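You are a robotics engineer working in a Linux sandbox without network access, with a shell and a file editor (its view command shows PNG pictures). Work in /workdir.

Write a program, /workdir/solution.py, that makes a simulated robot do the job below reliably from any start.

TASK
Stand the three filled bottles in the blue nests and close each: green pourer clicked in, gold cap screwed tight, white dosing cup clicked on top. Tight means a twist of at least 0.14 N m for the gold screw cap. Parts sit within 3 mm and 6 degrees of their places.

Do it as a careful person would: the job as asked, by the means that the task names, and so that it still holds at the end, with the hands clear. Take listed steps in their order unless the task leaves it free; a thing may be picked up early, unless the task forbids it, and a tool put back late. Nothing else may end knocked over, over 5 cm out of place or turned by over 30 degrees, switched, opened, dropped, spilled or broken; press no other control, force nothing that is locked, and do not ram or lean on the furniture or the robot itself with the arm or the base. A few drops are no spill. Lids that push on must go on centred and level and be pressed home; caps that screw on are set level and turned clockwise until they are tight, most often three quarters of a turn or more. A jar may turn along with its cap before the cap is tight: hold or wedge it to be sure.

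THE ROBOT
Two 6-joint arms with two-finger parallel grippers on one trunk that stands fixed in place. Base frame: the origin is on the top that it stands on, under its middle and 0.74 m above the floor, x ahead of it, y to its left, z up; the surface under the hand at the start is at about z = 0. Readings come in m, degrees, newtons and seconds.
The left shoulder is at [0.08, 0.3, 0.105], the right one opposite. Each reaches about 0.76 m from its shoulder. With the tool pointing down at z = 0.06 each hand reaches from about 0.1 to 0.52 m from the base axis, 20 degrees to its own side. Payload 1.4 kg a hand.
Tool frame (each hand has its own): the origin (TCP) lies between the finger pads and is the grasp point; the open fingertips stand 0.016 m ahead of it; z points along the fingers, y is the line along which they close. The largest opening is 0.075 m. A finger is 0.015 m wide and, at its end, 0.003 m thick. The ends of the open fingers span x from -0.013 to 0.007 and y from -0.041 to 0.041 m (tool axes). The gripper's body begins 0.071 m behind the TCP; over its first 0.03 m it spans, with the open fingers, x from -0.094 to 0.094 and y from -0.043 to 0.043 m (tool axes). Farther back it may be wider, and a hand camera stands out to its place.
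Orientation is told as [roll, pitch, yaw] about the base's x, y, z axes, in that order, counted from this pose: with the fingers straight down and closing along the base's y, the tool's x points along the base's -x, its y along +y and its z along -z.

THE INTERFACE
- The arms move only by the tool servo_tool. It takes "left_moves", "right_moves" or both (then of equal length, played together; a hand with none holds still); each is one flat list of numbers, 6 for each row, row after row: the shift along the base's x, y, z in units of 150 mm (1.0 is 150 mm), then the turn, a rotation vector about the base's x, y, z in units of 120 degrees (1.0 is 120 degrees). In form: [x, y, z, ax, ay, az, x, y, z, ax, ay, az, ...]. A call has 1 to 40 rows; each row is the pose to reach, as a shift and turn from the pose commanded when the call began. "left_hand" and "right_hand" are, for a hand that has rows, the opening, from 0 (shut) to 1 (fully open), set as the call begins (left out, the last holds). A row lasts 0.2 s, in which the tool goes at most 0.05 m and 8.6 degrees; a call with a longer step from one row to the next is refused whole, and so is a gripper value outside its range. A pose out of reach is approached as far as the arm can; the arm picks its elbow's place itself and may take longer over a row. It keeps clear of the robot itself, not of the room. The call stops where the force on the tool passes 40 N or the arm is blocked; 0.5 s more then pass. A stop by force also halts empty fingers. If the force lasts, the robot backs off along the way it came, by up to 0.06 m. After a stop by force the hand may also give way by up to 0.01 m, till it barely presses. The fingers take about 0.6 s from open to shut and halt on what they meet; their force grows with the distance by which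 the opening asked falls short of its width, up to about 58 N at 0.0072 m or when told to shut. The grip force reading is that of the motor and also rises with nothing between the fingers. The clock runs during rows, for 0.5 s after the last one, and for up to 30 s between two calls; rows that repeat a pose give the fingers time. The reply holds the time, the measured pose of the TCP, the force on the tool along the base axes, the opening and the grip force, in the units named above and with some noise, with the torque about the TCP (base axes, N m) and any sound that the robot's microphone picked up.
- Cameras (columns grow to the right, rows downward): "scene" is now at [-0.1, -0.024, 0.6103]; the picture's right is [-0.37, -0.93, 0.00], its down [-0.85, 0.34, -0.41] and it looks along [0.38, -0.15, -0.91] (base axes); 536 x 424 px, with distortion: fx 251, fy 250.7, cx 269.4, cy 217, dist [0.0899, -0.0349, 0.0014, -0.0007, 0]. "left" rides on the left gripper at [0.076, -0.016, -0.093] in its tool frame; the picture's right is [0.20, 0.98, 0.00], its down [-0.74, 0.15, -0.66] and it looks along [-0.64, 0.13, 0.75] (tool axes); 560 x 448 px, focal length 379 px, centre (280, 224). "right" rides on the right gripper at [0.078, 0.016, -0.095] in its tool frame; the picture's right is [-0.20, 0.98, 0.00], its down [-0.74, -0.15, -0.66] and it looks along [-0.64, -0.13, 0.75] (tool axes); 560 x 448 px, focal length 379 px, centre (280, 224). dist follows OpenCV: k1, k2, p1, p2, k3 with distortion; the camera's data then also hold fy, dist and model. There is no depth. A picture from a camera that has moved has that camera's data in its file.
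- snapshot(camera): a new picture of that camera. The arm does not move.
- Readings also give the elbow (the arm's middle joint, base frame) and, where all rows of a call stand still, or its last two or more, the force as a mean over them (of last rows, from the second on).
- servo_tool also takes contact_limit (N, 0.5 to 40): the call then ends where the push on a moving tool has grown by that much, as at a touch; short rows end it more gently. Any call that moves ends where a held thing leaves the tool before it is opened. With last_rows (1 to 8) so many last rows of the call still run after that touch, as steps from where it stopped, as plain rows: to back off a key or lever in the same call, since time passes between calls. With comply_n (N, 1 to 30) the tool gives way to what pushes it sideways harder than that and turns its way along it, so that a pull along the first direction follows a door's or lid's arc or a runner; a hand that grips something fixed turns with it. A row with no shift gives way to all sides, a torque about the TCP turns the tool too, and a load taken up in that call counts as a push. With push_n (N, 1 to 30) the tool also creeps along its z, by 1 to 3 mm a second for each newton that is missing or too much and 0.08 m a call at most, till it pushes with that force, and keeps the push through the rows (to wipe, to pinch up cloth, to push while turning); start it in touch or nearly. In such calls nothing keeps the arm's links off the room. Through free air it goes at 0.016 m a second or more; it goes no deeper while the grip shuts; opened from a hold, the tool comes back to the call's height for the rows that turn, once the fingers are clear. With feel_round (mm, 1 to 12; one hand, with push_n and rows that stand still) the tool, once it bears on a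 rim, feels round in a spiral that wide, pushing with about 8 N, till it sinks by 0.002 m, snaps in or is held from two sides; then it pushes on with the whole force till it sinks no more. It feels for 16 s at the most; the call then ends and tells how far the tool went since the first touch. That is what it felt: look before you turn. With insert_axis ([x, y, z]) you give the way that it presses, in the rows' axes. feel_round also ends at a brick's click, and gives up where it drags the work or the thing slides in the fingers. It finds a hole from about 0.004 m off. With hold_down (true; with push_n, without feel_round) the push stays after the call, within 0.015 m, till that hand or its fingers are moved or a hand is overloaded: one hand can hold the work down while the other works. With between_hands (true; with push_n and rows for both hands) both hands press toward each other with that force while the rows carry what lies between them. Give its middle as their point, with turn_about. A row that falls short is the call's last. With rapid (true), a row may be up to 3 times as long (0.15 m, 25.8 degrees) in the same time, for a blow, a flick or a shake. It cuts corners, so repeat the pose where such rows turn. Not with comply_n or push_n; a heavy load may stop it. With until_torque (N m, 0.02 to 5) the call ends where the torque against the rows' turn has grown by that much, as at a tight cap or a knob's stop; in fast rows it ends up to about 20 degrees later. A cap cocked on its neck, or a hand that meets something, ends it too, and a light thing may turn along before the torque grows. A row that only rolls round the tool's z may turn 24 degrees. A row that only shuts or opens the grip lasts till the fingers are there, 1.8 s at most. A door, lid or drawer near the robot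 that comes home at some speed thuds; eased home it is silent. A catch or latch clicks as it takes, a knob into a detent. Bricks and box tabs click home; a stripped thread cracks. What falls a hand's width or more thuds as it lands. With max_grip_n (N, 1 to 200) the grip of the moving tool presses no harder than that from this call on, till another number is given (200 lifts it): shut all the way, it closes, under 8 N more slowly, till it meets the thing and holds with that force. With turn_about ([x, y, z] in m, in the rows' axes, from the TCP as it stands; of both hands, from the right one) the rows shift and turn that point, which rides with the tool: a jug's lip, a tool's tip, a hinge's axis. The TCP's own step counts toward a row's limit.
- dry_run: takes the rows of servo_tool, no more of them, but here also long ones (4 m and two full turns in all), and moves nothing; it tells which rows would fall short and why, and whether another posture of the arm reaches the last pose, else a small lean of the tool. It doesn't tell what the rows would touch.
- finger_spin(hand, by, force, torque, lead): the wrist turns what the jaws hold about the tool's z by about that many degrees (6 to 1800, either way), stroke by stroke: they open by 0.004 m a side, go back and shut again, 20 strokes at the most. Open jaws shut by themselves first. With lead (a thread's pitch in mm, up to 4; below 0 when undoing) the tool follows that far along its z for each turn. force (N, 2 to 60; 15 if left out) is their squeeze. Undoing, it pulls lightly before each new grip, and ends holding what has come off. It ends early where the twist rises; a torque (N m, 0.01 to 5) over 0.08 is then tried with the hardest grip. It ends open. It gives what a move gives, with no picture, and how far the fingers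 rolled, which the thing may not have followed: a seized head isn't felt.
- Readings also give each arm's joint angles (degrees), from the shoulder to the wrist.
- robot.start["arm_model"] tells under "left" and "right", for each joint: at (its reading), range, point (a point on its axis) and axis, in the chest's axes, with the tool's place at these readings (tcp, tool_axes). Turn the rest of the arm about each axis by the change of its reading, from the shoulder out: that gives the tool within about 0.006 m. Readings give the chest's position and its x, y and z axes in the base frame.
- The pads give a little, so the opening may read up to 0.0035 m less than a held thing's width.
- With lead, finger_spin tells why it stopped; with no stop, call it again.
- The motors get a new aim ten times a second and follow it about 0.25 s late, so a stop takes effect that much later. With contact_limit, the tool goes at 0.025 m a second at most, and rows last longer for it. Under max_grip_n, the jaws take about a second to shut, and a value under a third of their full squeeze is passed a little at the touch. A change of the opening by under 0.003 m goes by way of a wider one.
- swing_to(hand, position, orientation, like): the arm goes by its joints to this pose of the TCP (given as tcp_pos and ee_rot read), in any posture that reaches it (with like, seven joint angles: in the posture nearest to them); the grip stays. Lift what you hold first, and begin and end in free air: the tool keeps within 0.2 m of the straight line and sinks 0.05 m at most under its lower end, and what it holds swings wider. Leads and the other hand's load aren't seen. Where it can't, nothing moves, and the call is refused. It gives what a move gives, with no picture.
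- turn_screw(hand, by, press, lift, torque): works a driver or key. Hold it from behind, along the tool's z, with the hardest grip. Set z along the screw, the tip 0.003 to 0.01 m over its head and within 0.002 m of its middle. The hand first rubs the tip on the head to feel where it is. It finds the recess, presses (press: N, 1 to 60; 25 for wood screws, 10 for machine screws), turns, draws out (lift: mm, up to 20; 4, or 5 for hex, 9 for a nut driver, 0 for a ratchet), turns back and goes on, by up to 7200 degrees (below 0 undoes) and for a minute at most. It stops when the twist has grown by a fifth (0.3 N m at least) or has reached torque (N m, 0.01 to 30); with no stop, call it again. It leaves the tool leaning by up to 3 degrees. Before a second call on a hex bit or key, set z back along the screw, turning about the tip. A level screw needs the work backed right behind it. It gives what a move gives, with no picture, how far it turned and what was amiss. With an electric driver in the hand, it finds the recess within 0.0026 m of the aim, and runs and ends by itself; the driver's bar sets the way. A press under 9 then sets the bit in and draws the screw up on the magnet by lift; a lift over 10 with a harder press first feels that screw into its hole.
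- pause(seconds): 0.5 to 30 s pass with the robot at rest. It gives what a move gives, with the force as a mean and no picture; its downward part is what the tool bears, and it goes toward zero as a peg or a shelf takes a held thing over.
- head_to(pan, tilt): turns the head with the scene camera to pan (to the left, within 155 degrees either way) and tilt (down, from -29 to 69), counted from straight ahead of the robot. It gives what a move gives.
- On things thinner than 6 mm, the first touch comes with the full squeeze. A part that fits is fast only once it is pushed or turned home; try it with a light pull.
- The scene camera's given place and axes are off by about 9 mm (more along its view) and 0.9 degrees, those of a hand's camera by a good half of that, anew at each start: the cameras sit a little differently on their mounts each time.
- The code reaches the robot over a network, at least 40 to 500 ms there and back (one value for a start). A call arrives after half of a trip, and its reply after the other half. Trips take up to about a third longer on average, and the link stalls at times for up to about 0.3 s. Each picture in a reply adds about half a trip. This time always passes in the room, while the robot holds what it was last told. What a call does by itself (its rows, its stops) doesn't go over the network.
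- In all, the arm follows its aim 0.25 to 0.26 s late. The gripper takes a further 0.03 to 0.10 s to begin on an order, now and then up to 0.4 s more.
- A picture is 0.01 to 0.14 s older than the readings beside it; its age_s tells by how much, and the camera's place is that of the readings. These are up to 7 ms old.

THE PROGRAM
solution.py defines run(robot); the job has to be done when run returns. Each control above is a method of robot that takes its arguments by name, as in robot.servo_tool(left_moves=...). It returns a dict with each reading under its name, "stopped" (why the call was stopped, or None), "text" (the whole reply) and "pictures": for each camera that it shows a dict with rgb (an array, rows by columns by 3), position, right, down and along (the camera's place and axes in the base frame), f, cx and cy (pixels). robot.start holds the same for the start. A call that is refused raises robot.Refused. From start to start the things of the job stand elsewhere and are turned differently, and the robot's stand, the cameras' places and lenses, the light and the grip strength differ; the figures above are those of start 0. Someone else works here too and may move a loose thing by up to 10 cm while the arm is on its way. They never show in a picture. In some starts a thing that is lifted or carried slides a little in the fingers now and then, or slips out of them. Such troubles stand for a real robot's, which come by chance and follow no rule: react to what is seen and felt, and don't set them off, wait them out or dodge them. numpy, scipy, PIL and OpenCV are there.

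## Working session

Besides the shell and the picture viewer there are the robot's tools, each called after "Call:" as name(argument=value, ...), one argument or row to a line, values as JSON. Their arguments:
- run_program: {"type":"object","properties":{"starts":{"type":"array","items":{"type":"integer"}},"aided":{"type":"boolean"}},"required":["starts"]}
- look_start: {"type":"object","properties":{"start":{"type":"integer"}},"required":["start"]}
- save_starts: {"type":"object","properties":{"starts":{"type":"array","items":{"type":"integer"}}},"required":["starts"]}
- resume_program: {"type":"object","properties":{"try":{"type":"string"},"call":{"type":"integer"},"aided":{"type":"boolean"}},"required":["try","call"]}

Start 0 reads:
time_s: 0.0
left_tcp_pos: [0.3971, 0.2965, 0.119]
left_ee_rot: [-0.2, 1.3, 0.1]
left_wrist_force: [-0.6, -0.4, 0.0]
left_wrist_torque: [0.03, 0.03, 0.0]
left_opening: 0.075
left_gripper_force: 0.0
left_joint angles: [0.4, 25.7, 0.0, 74.5, 81.1, 89.8, 0.5]
left_elbow: [0.1925, 0.3006, 0.3419]
right_tcp_pos: [0.084, -0.6432, 0.1261]
right_ee_rot: [-0.7, 0.7, -0.3]
right_wrist_force: [0.2, -0.7, 0.5]
right_wrist_torque: [-0.01, 0.01, -0.02]
right_opening: 0.0749
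right_gripper_force: 0.1
right_joint angles: [-78.4, 16.6, 0.0, 85.4, 77.4, 90.9, -78.1]
right_elbow: [0.0779, -0.393, 0.3599]
chest position: [0.0, 0.0001, 0.1049]
chest axes: [[1.0, 0.0, 0.0], [0.0, 1.0, 0.0], [0.0, 0.0, 1.0]]
head pan, tilt: [-21.8, 66.0]
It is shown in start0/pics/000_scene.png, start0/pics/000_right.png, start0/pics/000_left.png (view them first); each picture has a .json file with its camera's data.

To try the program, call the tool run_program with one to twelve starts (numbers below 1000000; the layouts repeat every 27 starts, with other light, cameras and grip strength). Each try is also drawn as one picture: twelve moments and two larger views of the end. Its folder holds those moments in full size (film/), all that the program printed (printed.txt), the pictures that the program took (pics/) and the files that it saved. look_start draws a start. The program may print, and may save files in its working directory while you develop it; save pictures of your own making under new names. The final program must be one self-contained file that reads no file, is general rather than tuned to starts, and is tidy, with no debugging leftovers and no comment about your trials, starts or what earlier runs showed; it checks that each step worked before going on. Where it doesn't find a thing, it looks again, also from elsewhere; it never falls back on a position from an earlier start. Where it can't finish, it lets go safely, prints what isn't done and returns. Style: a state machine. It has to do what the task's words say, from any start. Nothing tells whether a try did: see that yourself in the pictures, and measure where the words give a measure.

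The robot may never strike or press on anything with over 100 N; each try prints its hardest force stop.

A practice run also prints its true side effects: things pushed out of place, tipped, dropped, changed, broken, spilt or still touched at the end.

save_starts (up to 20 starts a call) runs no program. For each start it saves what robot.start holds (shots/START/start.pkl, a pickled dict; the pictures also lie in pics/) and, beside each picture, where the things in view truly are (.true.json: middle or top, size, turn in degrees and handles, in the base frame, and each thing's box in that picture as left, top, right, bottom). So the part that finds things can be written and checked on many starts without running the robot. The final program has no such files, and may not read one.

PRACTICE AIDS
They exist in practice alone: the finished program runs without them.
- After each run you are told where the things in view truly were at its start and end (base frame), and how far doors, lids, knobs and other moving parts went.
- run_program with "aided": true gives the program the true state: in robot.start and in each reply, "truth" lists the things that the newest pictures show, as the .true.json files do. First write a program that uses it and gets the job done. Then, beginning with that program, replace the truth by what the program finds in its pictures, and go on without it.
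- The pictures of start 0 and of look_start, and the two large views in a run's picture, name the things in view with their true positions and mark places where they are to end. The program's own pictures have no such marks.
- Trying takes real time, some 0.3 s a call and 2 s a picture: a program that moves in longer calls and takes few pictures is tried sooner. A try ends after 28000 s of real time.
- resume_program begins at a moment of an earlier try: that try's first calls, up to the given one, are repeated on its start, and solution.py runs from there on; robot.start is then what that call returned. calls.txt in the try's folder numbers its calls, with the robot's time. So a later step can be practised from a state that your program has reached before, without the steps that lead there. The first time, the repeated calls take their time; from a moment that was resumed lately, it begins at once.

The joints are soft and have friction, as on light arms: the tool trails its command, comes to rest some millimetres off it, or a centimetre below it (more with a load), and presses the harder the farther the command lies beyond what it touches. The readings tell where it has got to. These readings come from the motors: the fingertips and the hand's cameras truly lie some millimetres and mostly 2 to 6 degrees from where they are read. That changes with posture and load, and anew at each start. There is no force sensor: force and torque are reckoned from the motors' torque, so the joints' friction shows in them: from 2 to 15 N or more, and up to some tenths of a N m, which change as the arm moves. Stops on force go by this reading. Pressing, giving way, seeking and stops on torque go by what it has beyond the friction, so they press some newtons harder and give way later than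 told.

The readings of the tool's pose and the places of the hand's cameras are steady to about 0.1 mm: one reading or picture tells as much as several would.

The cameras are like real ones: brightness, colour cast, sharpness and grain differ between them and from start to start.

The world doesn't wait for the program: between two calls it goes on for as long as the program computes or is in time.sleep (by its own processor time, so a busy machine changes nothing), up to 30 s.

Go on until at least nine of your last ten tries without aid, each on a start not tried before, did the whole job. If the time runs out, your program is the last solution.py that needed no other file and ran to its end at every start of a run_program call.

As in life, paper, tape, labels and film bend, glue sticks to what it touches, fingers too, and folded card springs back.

```bash
cd /workdir; ls -laR . | head -50; cat start0/pics/*.json; nproc; python3 -c "import cv2, scipy, numpy; print(cv2.__version__, scipy.__version__, numpy.__version__)"; pip list 2>/dev/null | head -80
```

```text
.:
total 16
drwxr-xr-x  4 agent agent 4096 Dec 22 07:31 .
drwxr-xr-x 22 root  root  4096 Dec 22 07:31 ..
drwxr-xr-x  2 agent agent 4096 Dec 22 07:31 pics
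drwxr-xr-x  3 agent agent 4096 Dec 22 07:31 start0

./pics:
total 8
drwxr-xr-x 2 agent agent 4096 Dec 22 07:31 .
drwxr-xr-x 4 agent agent 4096 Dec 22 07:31 ..

./start0:
total 12
drwxr-xr-x 3 agent agent 4096 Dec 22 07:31 .
drwxr-xr-x 4 agent agent 4096 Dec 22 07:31 ..
drwxr-xr-x 2 agent agent 4096 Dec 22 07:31 pics

./start0/pics:
total 840
drwxr-xr-x 2 agent agent   4096 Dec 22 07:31 .
drwxr-xr-x 3 agent agent   4096 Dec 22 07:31 ..
-rw-r--r-- 1 agent agent    197 Jan  1  1970 000_left.json
-rw-r--r-- 1 agent agent 233279 Jan  1  1970 000_left.png
-rw-r--r-- 1 agent agent    197 Jan  1  1970 000_right.json
-rw-r--r-- 1 agent agent 280920 Jan  1  1970 000_right.png
-rw-r--r-- 1 agent agent    276 Jan  1  1970 000_scene.json
-rw-r--r-- 1 agent agent 322493 Jan  1  1970 000_scene.png
{"position": [0.3229, 0.2821, 0.2142], "right": [-0.2061, 0.9785, 0.0003], "down": [0.7524, 0.1582, 0.6394], "along": [0.6256, 0.132, -0.7688], "f": 379.3, "cx": 280.0, "cy": 224.0, "age_s": 0.017}{"position": [0.008, -0.6255, 0.2218], "right": [0.2056, 0.9785, -0.0153], "down": [0.7459, -0.1465, 0.6497], "along": [0.6336, -0.145, -0.76], "f": 379.3, "cx": 280.0, "cy": 224.0, "age_s": 0.021}{"position": [-0.1, -0.024, 0.6103], "right": [-0.3714, -0.9285, 0.0], "down": [-0.8482, 0.3392, -0.4068], "along": [0.3777, -0.1511, -0.9135], "f": 251.0, "cx": 269.4, "cy": 217.0, "fy": 250.7, "dist": [0.0899, -0.0349, 0.0014, -0.0007, 0], "model": "radial", "age_s": 0.039}2
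4.12.0 1.16.1 2.3.5
```

View /workdir/start0/pics/000_scene.png

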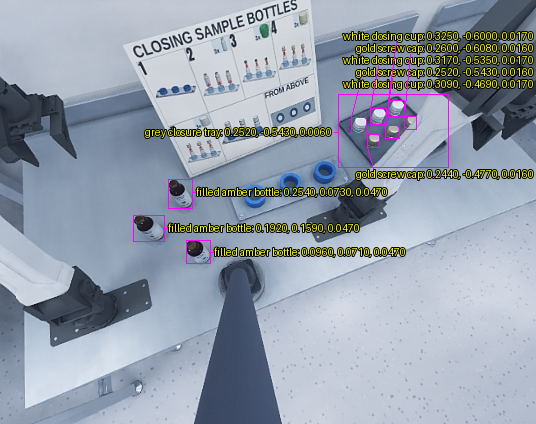

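View /workdir/start0/pics/000_left.png

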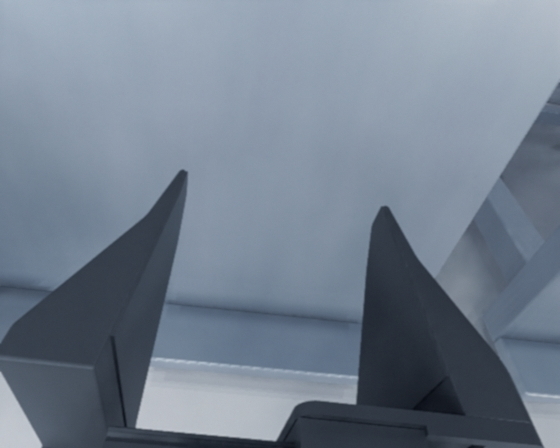

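View /workdir/start0/pics/000_right.png

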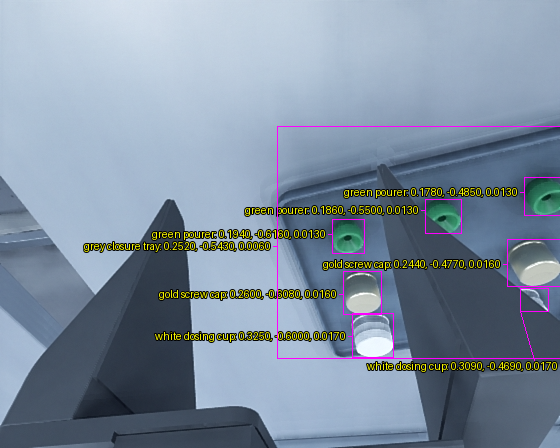

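Call:
save_starts(
  starts=[0,1,2,3,4,5,6,7,8,9,10,11,12,13,14,15,16,17,18,19],
)

```text
shots/0: start.pkl, pics/000_scene.true.json, pics/000_right.true.json, pics/000_left.true.json
shots/1: start.pkl, pics/000_scene.true.json, pics/000_right.true.json, pics/000_left.true.json
shots/2: start.pkl, pics/000_scene.true.json, pics/000_right.true.json, pics/000_left.true.json
shots/3: start.pkl, pics/000_scene.true.json, pics/000_right.true.json, pics/000_left.true.json
shots/4: start.pkl, pics/000_scene.true.json, pics/000_right.true.json, pics/000_left.true.json
shots/5: start.pkl, pics/000_scene.true.json, pics/000_right.true.json, pics/000_left.true.json
shots/6: start.pkl, pics/000_scene.true.json, pics/000_right.true.json, pics/000_left.true.json
shots/7: start.pkl, pics/000_scene.true.json, pics/000_right.true.json, pics/000_left.true.json
shots/8: start.pkl, pics/000_scene.true.json, pics/000_right.true.json, pics/000_left.true.json
shots/9: start.pkl, pics/000_scene.true.json, pics/000_right.true.json, pics/000_left.true.json
shots/10: start.pkl, pics/000_scene.true.json, pics/000_right.true.json, pics/000_left.true.json
shots/11: start.pkl, pics/000_scene.true.json, pics/000_right.true.json, pics/000_left.true.json
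shots/12: start.pkl, pics/000_scene.true.json, pics/000_right.true.json, pics/000_left.true.json
shots/13: start.pkl, pics/000_scene.true.json, pics/000_right.true.json, pics/000_left.true.json
shots/14: start.pkl, pics/000_scene.true.json, pics/000_right.true.json, pics/000_left.true.json
shots/15: start.pkl, pics/000_scene.true.json, pics/000_right.true.json, pics/000_left.true.json
shots/16: start.pkl, pics/000_scene.true.json, pics/000_right.true.json, pics/000_left.true.json
shots/17: start.pkl, pics/000_scene.true.json, pics/000_right.true.json, pics/000_left.true.json
shots/18: start.pkl, pics/000_scene.true.json, pics/000_right.true.json, pics/000_left.true.json
shots/19: start.pkl, pics/000_scene.true.json, pics/000_right.true.json, pics/000_left.true.json
```

Call:
save_starts(
  starts=[20,21,22,23,24,25,26],
)

```text
shots/20: start.pkl, pics/000_scene.true.json, pics/000_right.true.json, pics/000_left.true.json
shots/21: start.pkl, pics/000_scene.true.json, pics/000_right.true.json, pics/000_left.true.json
shots/22: start.pkl, pics/000_scene.true.json, pics/000_right.true.json, pics/000_left.true.json
shots/23: start.pkl, pics/000_scene.true.json, pics/000_right.true.json, pics/000_left.true.json
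shots/24: start.pkl, pics/000_scene.true.json, pics/000_right.true.json, pics/000_left.true.json
shots/25: start.pkl, pics/000_scene.true.json, pics/000_right.true.json, pics/000_left.true.json
shots/26: start.pkl, pics/000_scene.true.json, pics/000_right.true.json, pics/000_left.true.json
```

```bash
cd /workdir; ls shots/0/pics; cat shots/0/pics/000_scene.true.json; echo; cat shots/0/pics/000_right.true.json; python3 -c "
import pickle
s=pickle.load(open('shots/0/start.pkl','rb'))
for k,v in s.items():
    if k=='pictures':
        for c,p in v.items(): print(c,{a:(b if a!='rgb' else b.shape) for a,b in p.items()})
    else: print(k,':',v)
"
```

```text
000_left.json
000_left.png
000_left.true.json
000_right.json
000_right.png
000_right.true.json
000_scene.json
000_scene.png
000_scene.true.json
{"time_s": 0.0, "things": [{"name": "filled amber bottle", "centre": [0.254, 0.073, 0.047], "size": [0.035, 0.035, 0.093], "yaw": -89.0, "tilt": 0, "foot_top_z": [0.0, 0.093], "box": [168, 179, 192, 208]}, {"name": "filled amber bottle", "centre": [0.192, 0.159, 0.047], "size": [0.035, 0.035, 0.093], "yaw": -102.0, "tilt": 0, "foot_top_z": [0.0, 0.093], "box": [133, 215, 164, 241]}, {"name": "filled amber bottle", "centre": [0.096, 0.071, 0.047], "size": [0.035, 0.035, 0.093], "yaw": -64.0, "tilt": 0, "foot_top_z": [0.0, 0.093], "box": [186, 240, 210, 263]}, {"name": "green pourer", "centre": [0.178, -0.485, 0.013], "size": [0.022, 0.022, 0.018], "yaw": -173.0, "tilt": 0, "foot_top_z": [0.004, 0.022]}, {"name": "gold screw cap", "centre": [0.244, -0.477, 0.016], "size": [0.028, 0.028, 0.024], "yaw": -173.0, "tilt": 0, "foot_top_z": [0.004, 0.028], "box": [367, 134, 379, 147]}, {"name": "white dosing cup", "centre": [0.309, -0.469, 0.017], "size": [0.034, 0.034, 0.026], "yaw":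 -173.0, "tilt": 0, "foot_top_z": [0.004, 0.03], "box": [351, 117, 366, 133]}, {"name": "green pourer", "centre": [0.186, -0.55, 0.013], "size": [0.022, 0.022, 0.018], "yaw": -173.0, "tilt": 0, "foot_top_z": [0.004, 0.022]}, {"name": "gold screw cap", "centre": [0.252, -0.543, 0.016], "size": [0.028, 0.028, 0.024], "yaw": -173.0, "tilt": 0, "foot_top_z": [0.004, 0.028], "box": [385, 125, 399, 138]}, {"name": "white dosing cup", "centre": [0.317, -0.535, 0.017], "size": [0.034, 0.034, 0.026], "yaw": -173.0, "tilt": 0, "foot_top_z": [0.004, 0.03], "box": [370, 108, 386, 124]}, {"name": "green pourer", "centre": [0.194, -0.616, 0.013], "size": [0.022, 0.022, 0.018], "yaw": -173.0, "tilt": 0, "foot_top_z": [0.004, 0.022]}, {"name": "gold screw cap", "centre": [0.26, -0.608, 0.016], "size": [0.028, 0.028, 0.024], "yaw": -173.0, "tilt": 0, "foot_top_z": [0.004, 0.028], "box": [404, 116, 416, 129]}, {"name": "white dosing cup", "centre": [0.325, -0.6, 0.017], "size": [0.034, 0.034, 0.026], "yaw": -173.0, "tilt": 0, "foot_top_z": [0.004, 0.03], "box": [388, 100, 404, 116]}, {"name": "grey closure tray", "centre": [0.252, -0.543, 0.006], "size": [0.22, 0.22, 0.012], "yaw": -83.0, "tilt": 0, "foot_top_z": [0.0, 0.012], "box": [338, 94, 448, 167]}]}
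{"time_s": 0.0, "things": [{"name": "filled amber bottle", "centre": [0.254, 0.073, 0.047], "size": [0.035, 0.035, 0.093], "yaw": -89.0, "tilt": 0, "foot_top_z": [0.0, 0.093]}, {"name": "filled amber bottle", "centre": [0.192, 0.159, 0.047], "size": [0.035, 0.035, 0.093], "yaw": -102.0, "tilt": 0, "foot_top_z": [0.0, 0.093]}, {"name": "filled amber bottle", "centre": [0.096, 0.071, 0.047], "size": [0.035, 0.035, 0.093], "yaw": -64.0, "tilt": 0, "foot_top_z": [0.0, 0.093]}, {"name": "green pourer", "centre": [0.178, -0.485, 0.013], "size": [0.022, 0.022, 0.018], "yaw": -173.0, "tilt": 0, "foot_top_z": [0.004, 0.022], "box": [524, 177, 560, 215]}, {"name": "gold screw cap", "centre": [0.244, -0.477, 0.016], "size": [0.028, 0.028, 0.024], "yaw": -173.0, "tilt": 0, "foot_top_z": [0.004, 0.028], "box": [507, 239, 560, 286]}, {"name": "white dosing cup", "centre": [0.309, -0.469, 0.017], "size": [0.034, 0.034, 0.026], "yaw": -173.0, "tilt": 0, "foot_top_z": [0.004, 0.03], "box": [520, 288, 548, 311]}, {"name": "green pourer", "centre": [0.186, -0.55, 0.013], "size": [0.022, 0.022, 0.018], "yaw": -173.0, "tilt": 0, "foot_top_z": [0.004, 0.022], "box": [425, 199, 461, 233]}, {"name": "gold screw cap", "centre": [0.252, -0.543, 0.016], "size": [0.028, 0.028, 0.024], "yaw": -173.0, "tilt": 0, "foot_top_z": [0.004, 0.028]}, {"name": "white dosing cup", "centre": [0.317, -0.535, 0.017], "size": [0.034, 0.034, 0.026], "yaw": -173.0, "tilt": 0, "foot_top_z": [0.004, 0.03]}, {"name": "green pourer", "centre": [0.194, -0.616, 0.013], "size": [0.022, 0.022, 0.018], "yaw": -173.0, "tilt": 0, "foot_top_z": [0.004, 0.022], "box": [332, 219, 364, 253]}, {"name": "gold screw cap", "centre": [0.26, -0.608, 0.016], "size": [0.028, 0.028, 0.024], "yaw": -173.0, "tilt": 0, "foot_top_z": [0.004, 0.028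], "box": [343, 271, 381, 314]}, {"name": "white dosing cup", "centre": [0.325, -0.6, 0.017], "size": [0.034, 0.034, 0.026], "yaw": -173.0, "tilt": 0, "foot_top_z": [0.004, 0.03], "box": [352, 313, 393, 357]}, {"name": "grey closure tray", "centre": [0.252, -0.543, 0.006], "size": [0.22, 0.22, 0.012], "yaw": -83.0, "tilt": 0, "foot_top_z": [0.0, 0.012], "box": [277, 126, 560, 358]}]}stopped : None
text : time_s: 0.0
left_tcp_pos: [0.3971, 0.2965, 0.119]
left_ee_rot: [-0.2, 1.3, 0.1]
left_wrist_force: [-0.6, -0.4, 0.0]
left_wrist_torque: [0.03, 0.03, 0.0]
left_opening: 0.075
left_gripper_force: 0.0
left_joint angles: [0.4, 25.7, 0.0, 74.5, 81.1, 89.8, 0.5]
left_elbow: [0.1925, 0.3006, 0.3419]
right_tcp_pos: [0.084, -0.6432, 0.1261]
right_ee_rot: [-0.7, 0.7, -0.3]
right_wrist_force: [0.2, -0.7, 0.5]
right_wrist_torque: [-0.01, 0.01, -0.02]
right_opening: 0.0749
right_gripper_force: 0.1
right_joint angles: [-78.4, 16.6, 0.0, 85.4, 77.4, 90.9, -78.1]
right_elbow: [0.0779, -0.393, 0.3599]
chest position: [0.0, 0.0001, 0.1049]
chest axes: [[1.0, 0.0, 0.0], [0.0, 1.0, 0.0], [0.0, 0.0, 1.0]]
head pan, tilt: [-21.8, 66.0]
time_s : 0.0
left_tcp_pos : [0.3971, 0.2965, 0.119]
left_ee_rot : [-0.2, 1.3, 0.1]
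left_wrist_force : [-0.6, -0.4, 0.0]
left_wrist_torque : [0.03, 0.03, 0.0]
left_opening : 0.075
left_gripper_force : 0.0
left_joint angles : [0.4, 25.7, 0.0, 74.5, 81.1, 89.8, 0.5]
left_elbow : [0.1925, 0.3006, 0.3419]
right_tcp_pos : [0.084, -0.6432, 0.1261]
right_ee_rot : [-0.7, 0.7, -0.3]
right_wrist_force : [0.2, -0.7, 0.5]
right_wrist_torque : [-0.01, 0.01, -0.02]
right_opening : 0.0749
right_gripper_force : 0.1
right_joint angles : [-78.4, 16.6, 0.0, 85.4, 77.4, 90.9, -78.1]
right_elbow : [0.0779, -0.393, 0.3599]
chest position : [0.0, 0.0001, 0.1049]
chest axes : [[1.0, 0.0, 0.0], [0.0, 1.0, 0.0], [0.0, 0.0, 1.0]]
head pan, tilt : [-21.8, 66.0]
scene {'position': array([-0.1   , -0.024 ,  0.6103]), 'right': array([-0.3714, -0.9285,  0.    ]), 'down': array([-0.8482,  0.3392, -0.4068]), 'along': array([ 0.3777, -0.1511, -0.9135]), 'f': 251.0, 'cx': 269.4, 'cy': 217.0, 'fy': 250.7, 'dist': array([ 0.0899, -0.0349,  0.0014, -0.0007,  0.    ]), 'model': 'radial', 'age_s': 0.039, 'rgb': (424, 536, 3)}
right {'position': array([ 0.008 , -0.6255,  0.2218]), 'right': array([ 0.2056,  0.9785, -0.0153]), 'down': array([ 0.7459, -0.1465,  0.6497]), 'along': array([ 0.6336, -0.145 , -0.76  ]), 'f': 379.3, 'cx': 280.0, 'cy': 224.0, 'age_s': 0.021, 'rgb': (448, 560, 3)}
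left {'position': array([0.3229, 0.2821, 0.2142]), 'right': array([-2.061e-01,  9.785e-01,  3.000e-04]), 'down': array([0.7524, 0.1582, 0.6394]), 'along': array([ 0.6256,  0.132 , -0.7688]), 'f': 379.3, 'cx': 280.0, 'cy': 224.0, 'age_s': 0.017, 'rgb': (448, 560, 3)}
arm_model : {'left': {'at': [0.41, 25.74, 0.0, 74.5, 81.06, 89.77, 0.47], 'range': [[-148.0, 173.0], [-88.0, 118.0], [0.0, 0.0], [2.0, 175.0], [-88.0, 88.0], [2.0, 178.0], [-118.0, 118.0]], 'point': [[0.06, 0.3, -0.0409], [0.08, 0.2998, 0.0], [0.08, 0.2998, 0.0], [0.1947, 0.299, 0.2378], [0.4464, 0.2972, 0.2533], [0.4842, 0.2969, 0.1784], [0.4439, 0.2971, 0.144]], 'axis': [[0.0, 0.0, -1.0], [0.0072, 1.0, 0.0], [0.0, 0.0, 0.0], [0.0072, 1.0, 0.0], [0.0072, 1.0, 0.0], [0.9997, -0.0072, -0.0228], [0.0228, 0.0039, 0.9997]], 'slides': [False, False, False, False, False, False, False], 'tcp': [0.3969, 0.2965, 0.0141], 'tool_axes': [[-0.9997, -0.001, 0.0229], [-0.0011, 1.0, -0.0039], [-0.0228, -0.0039, -0.9997]]}, 'right': {'at': [-78.38, 16.61, 0.0, 85.43, 77.39, 90.86, -78.11], 'range': [[-148.0, 173.0], [-88.0, 118.0], [0.0, 0.0], [2.0, 175.0], [-88.0, 88.0], [2.0, 178.0], [-118.0, 118.0]], 'point': [[0.06, -0.3, -0.0409], [0.0641, -0.3196, 0.0], [0.0641, -0.3196, 0.0], [0.0793, -0.3935, 0.253], [0.1301, -0.6405, 0.2606], [0.1381, -0.6799, 0.187], [0.1297, -0.6416, 0.1513]], 'axis': [[0.0, 0.0, 1.0], [0.9795, 0.2015, 0.0], [0.0, 0.0, 0.0], [0.9795, 0.2015, 0.0], [0.9795, 0.2015, 0.0], [-0.2015, 0.9794, -0.0099], [-0.0127, -0.0128, -0.9998]], 'slides': [False, False, False, False, False, False, False], 'tcp': [0.0841, -0.6431, 0.0209], 'tool_axes': [[-0.9999, 0.0048, 0.0127], [0.0046, 0.9999, -0.0128], [-0.0127, -0.0128, -0.9998]]}}
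```

```bash
cd /workdir; mkdir -p dev; python3 -c "
import pickle,json,numpy as np
from PIL import Image
for s in range(27):
    d=pickle.load(open(f'shots/{s}/start.pkl','rb'))
    t=json.load(open(f'shots/{s}/pics/000_scene.true.json'))['things']
    b=[x['centre'][:2] for x in t if 'bottle' in x['name']]
    tr=[(x['centre'][:2],x['yaw']) for x in t if 'tray' in x['name']]
    print(s,b,tr,d['left_tcp_pos'],d['right_tcp_pos'],d['head pan, tilt'],d['pictures']['scene']['position'], set(x['name'] for x in t).__len__())
ims=[pickle.load(open(f'shots/{s}/start.pkl','rb'))['pictures']['scene']['rgb'] for s in range(27)]
for k in range(3):
    Image.fromarray(np.vstack([np.hstack(ims[k*9+r*3:k*9+r*3+3]) for r in range(3)])).save(f'dev/m{k}.png')
Image.fromarray(ims[0]).resize((1608,1272),Image.LANCZOS).save('dev/s0.png')
"
```

```text
0 [[0.254, 0.073], [0.192, 0.159], [0.096, 0.071]] [([0.252, -0.543], -83.0)] [0.3971, 0.2965, 0.119] [0.084, -0.6432, 0.1261] [-21.8, 66.0] [-0.1    -0.024   0.6103] 5Traceback (most recent call last):
  File "<string>", line 9, in <module>
    print(s,b,tr,d['left_tcp_pos'],d['right_tcp_pos'],d['head pan, tilt'],d['pictures']['scene']['position'], set(x['name'] for x in t).__len__())
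                                                      ~^^^^^^^^^^^^^^^^^^
KeyError: 'head pan, tilt'
```

View /workdir/dev/s0.png

```text
The path /workdir/dev/s0.png does not exist. Please provide a valid path.
```

View /workdir/dev/m0.png

```text
The path /workdir/dev/m0.png does not exist. Please provide a valid path.
```

```bash
cd /workdir; python3 -c "
import pickle,json,numpy as np
from PIL import Image
for s in range(27):
    d=pickle.load(open(f'shots/{s}/start.pkl','rb'))
    t=json.load(open(f'shots/{s}/pics/000_scene.true.json'))['things']
    b=[x['centre'][:2] for x in t if 'bottle' in x['name']]
    tr=[(x['centre'][:2],x['yaw']) for x in t if 'tray' in x['name']]
    print(s,b,tr,d['left_tcp_pos'],d['right_tcp_pos'],d.get('head pan, tilt'),d['pictures']['scene']['position'], set(x['name'] for x in t).__len__())
ims=[pickle.load(open(f'shots/{s}/start.pkl','rb'))['pictures']['scene']['rgb'] for s in range(27)]
print([i.shape for i in ims])
Image.fromarray(ims[0]).resize((1608,1272),Image.LANCZOS).save('dev/s0.png')
ims=[np.array(Image.fromarray(i).resize((536,424))) for i in ims]
for k in range(3):
    Image.fromarray(np.vstack([np.hstack(ims[k*9+r*3:k*9+r*3+3]) for r in range(3)])).save(f'dev/m{k}.png')
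print(pickle.load(open(f'shots/1/start.pkl','rb'))['text'])
"
```

```text
0 [[0.254, 0.073], [0.192, 0.159], [0.096, 0.071]] [([0.252, -0.543], -83.0)] [0.3971, 0.2965, 0.119] [0.084, -0.6432, 0.1261] [-21.8, 66.0] [-0.1    -0.024   0.6103] 5
1 [[0.29, 0.414], [0.059, 0.435], [0.135, 0.42]] [([0.207, -0.103], -78.0)] [0.3985, 0.2961, 0.1166] [0.3994, -0.2965, 0.123] None [-0.4244 -0.5771  1.0875] 6
2 [[0.204, 0.061], [0.268, 0.142], [0.118, -0.03]] [([0.122, -0.549], -71.0)] [0.3972, 0.2964, 0.1148] [0.3868, -0.2213, 0.1218] None [-0.4757 -0.7545  0.7791] 6
3 [[0.117, -0.085], [0.184, 0.056], [0.104, 0.022]] [([0.157, -0.551], -125.0)] [0.399, 0.2969, 0.1138] [0.0662, -0.5708, 0.1196] None [-0.331  -1.2144  0.9533] 5
4 [[0.211, 0.037], [0.198, 0.142], [0.087, 0.045]] [([0.171, -0.556], -78.0)] [0.3935, 0.2961, 0.1199] [0.0664, -0.571, 0.1193] None [-0.7196 -1.6064  0.7191] 5
5 [[0.178, 0.099], [0.051, -0.076]] [([0.111, -0.585], -101.0)] [0.399, 0.2967, 0.1239] [0.3015, -0.2967, 0.1275] None [-0.2035 -0.899   0.8627] 6
6 [[0.198, 0.06], [0.119, 0.159], [0.108, -0.033]] [([0.248, -0.537], -62.0)] [0.3975, 0.2967, 0.1249] [0.0675, -0.5715, 0.1217] None [-0.0573  0.8048  1.0478] 6
7 [[0.204, 0.066], [0.273, 0.065], [0.135, -0.02]] [([0.171, -0.557], -84.0)] [0.3972, 0.296, 0.1174] [0.0682, -0.5718, 0.1176] None [-0.296   0.4114  0.8635] 5
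8 [[0.025, -0.504], [0.275, -0.607], [0.349, -0.472]] [([0.24, 0.04], 62.0)] [0.397, 0.2964, 0.1133] [0.3988, -0.2965, 0.1196] None [0.6398 0.3719 0.8393] 5
9 [[0.341, 0.057], [0.184, 0.133], [0.115, 0.016]] [([0.093, -0.524], -97.0)] [0.3933, 0.2966, 0.122] [0.3068, -0.2968, 0.125] None [-0.1985  0.4662  0.906 ] 6
10 [[0.265, 0.083], [0.187, 0.014], [0.126, -0.021]] [([0.212, -0.501], -69.0)] [0.4004, 0.2963, 0.1088] [0.0841, -0.6425, 0.1166] None [-0.2495 -0.7058  0.8949] 5
11 [[0.214, -0.068], [0.103, 0.063], [0.008, -0.093]] [([0.11, -0.597], -120.0)] [0.3981, 0.2967, 0.1163] [0.301, -0.2418, 0.1235] None [-0.6522 -0.6847  0.7276] 6
12 [[0.199, -0.02], [0.201, 0.105], [0.104, -0.066]] [([0.1, -0.531], -70.0)] [0.3973, 0.2961, 0.1153] [0.3952, -0.2968, 0.1225] None [-0.499   0.3201  0.8423] 6
13 [[0.229, 0.013], [0.104, 0.13], [0.152, -0.002]] [([0.15, -0.516], -83.0)] [0.3965, 0.2961, 0.1254] [0.0676, -0.571, 0.1216] None [-0.674   0.7731  1.4119] 5
14 [[0.196, -0.015], [0.197, 0.092], [0.125, -0.039]] [([0.145, -0.517], -85.0)] [0.398, 0.2963, 0.1241] [0.0677, -0.5703, 0.1219] None [-0.3552  0.4374  0.8081] 5
15 [[0.162, -0.018], [0.047, 0.116], [-0.055, -0.099]] [([0.174, -0.601], -99.0)] [0.3965, 0.2963, 0.1176] [0.0679, -0.5714, 0.117] None [-0.7712  1.5253  1.3363] 5
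16 [[0.046, -0.093], [0.33, 0.002]] [([0.21, 0.59], 106.0)] [0.3985, 0.2961, 0.1242] [0.3983, -0.2965, 0.1177] None [0.4996 0.7878 0.9709] 5
17 [[0.147, -0.009], [0.27, 0.098]] [([0.102, -0.503], -71.0)] [0.3986, 0.2967, 0.1188] [0.3079, -0.2965, 0.1247] None [-0.0906 -0.9863  1.256 ] 6
18 [[0.288, -0.013], [0.222, 0.021], [0.228, 0.078]] [([0.196, -0.524], -57.0)] [0.398, 0.2962, 0.1124] [0.3884, -0.2205, 0.1196] None [-0.1261 -0.3846  1.1034] 6
19 [[0.32, -0.03], [0.293, 0.051], [0.056, -0.079]] [([0.096, -0.519], -93.0)] [0.3984, 0.2964, 0.1187] [0.3059, -0.297, 0.125] None [-0.196  -0.1833  1.1408] 6
20 [[0.239, 0.087], [0.17, 0.162], [0.163, 0.093]] [([0.152, -0.516], -88.0)] [0.3982, 0.2963, 0.1191] [0.068, -0.5706, 0.1215] None [-0.4856 -1.2521  0.5999] 5
21 [[0.13, -0.014], [0.202, 0.132], [0.074, 0.07]] [([0.166, -0.523], -106.0)] [0.3993, 0.2965, 0.1212] [0.0665, -0.5701, 0.1216] None [-0.7119  0.5818  0.9145] 5
22 [] [([0.152, -0.499], -80.0)] [0.3981, 0.2967, 0.1239] [0.0676, -0.5711, 0.1256] None [ 0.0211 -1.1083  0.3537] 4
23 [[0.287, 0.018], [0.206, 0.016], [0.055, 0.072]] [([0.159, -0.513], -74.0)] [0.3989, 0.2966, 0.1215] [0.0676, -0.5706, 0.1238] None [-0.5688  0.6905  0.9518] 6
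24 [[0.265, -0.006], [0.228, 0.162], [0.176, 0.066]] [([0.11, -0.53], -97.0)] [0.398, 0.2964, 0.124] [0.3073, -0.2969, 0.125] None [-0.4348  0.4326  0.7827] 6
25 [[0.02, -0.474], [0.116, -0.537], [0.291, -0.412]] [([0.201, 0.034], 74.0)] [0.3991, 0.2964, 0.1133] [0.398, -0.2963, 0.1205] None [ 0.683  -1.1122  0.8766] 5
26 [[0.25, -0.016], [0.08, 0.139], [0.161, -0.003]] [([0.223, -0.512], -90.0)] [0.3936, 0.2968, 0.115] [0.0841, -0.6485, 0.1181] None [-0.3557 -0.6649  0.8546] 6
[(424, 536, 3), (424, 536, 3), (424, 536, 3), (424, 536, 3), (424, 536, 3), (424, 536, 3), (424, 536, 3), (424, 536, 3), (424, 536, 3), (424, 536, 3), (424, 536, 3), (424, 536, 3), (424, 536, 3), (424, 536, 3), (424, 536, 3), (424, 536, 3), (424, 536, 3), (424, 536, 3), (424, 536, 3), (424, 536, 3), (424, 536, 3), (424, 536, 3), (424, 536, 3), (424, 536, 3), (424, 536, 3), (424, 536, 3), (424, 536, 3)]
time_s: 0.0
left_tcp_pos: [0.3985, 0.2961, 0.1166]
left_ee_rot: [-0.4, 0.9, 0.0]
left_wrist_force: [-0.2, 0.2, -0.1]
left_wrist_torque: [0.01, 0.02, 0.0]
left_opening: 0.075
left_gripper_force: 0.0
left_joint angles: [0.4, 25.6, 0.0, 75.1, 80.1, 89.6, 0.4]
left_elbow: [0.1915, 0.2984, 0.3426]
right_tcp_pos: [0.3994, -0.2965, 0.123]
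right_ee_rot: [0.3, 0.7, -0.2]
right_wrist_force: [-0.3, 0.1, -0.3]
right_wrist_torque: [-0.03, 0.01, -0.01]
right_opening: 0.0751
right_gripper_force: 0.1
right_joint angles: [0.4, 25.8, 0.0, 73.4, 81.5, 89.7, 0.6]
right_elbow: [0.1942, -0.2935, 0.3429]
chest position: [0.0, -0.0001, 0.105]
chest axes: [[1.0, 0.0, 0.0], [0.0, 1.0, 0.0], [0.0, 0.0, 1.0]]
```

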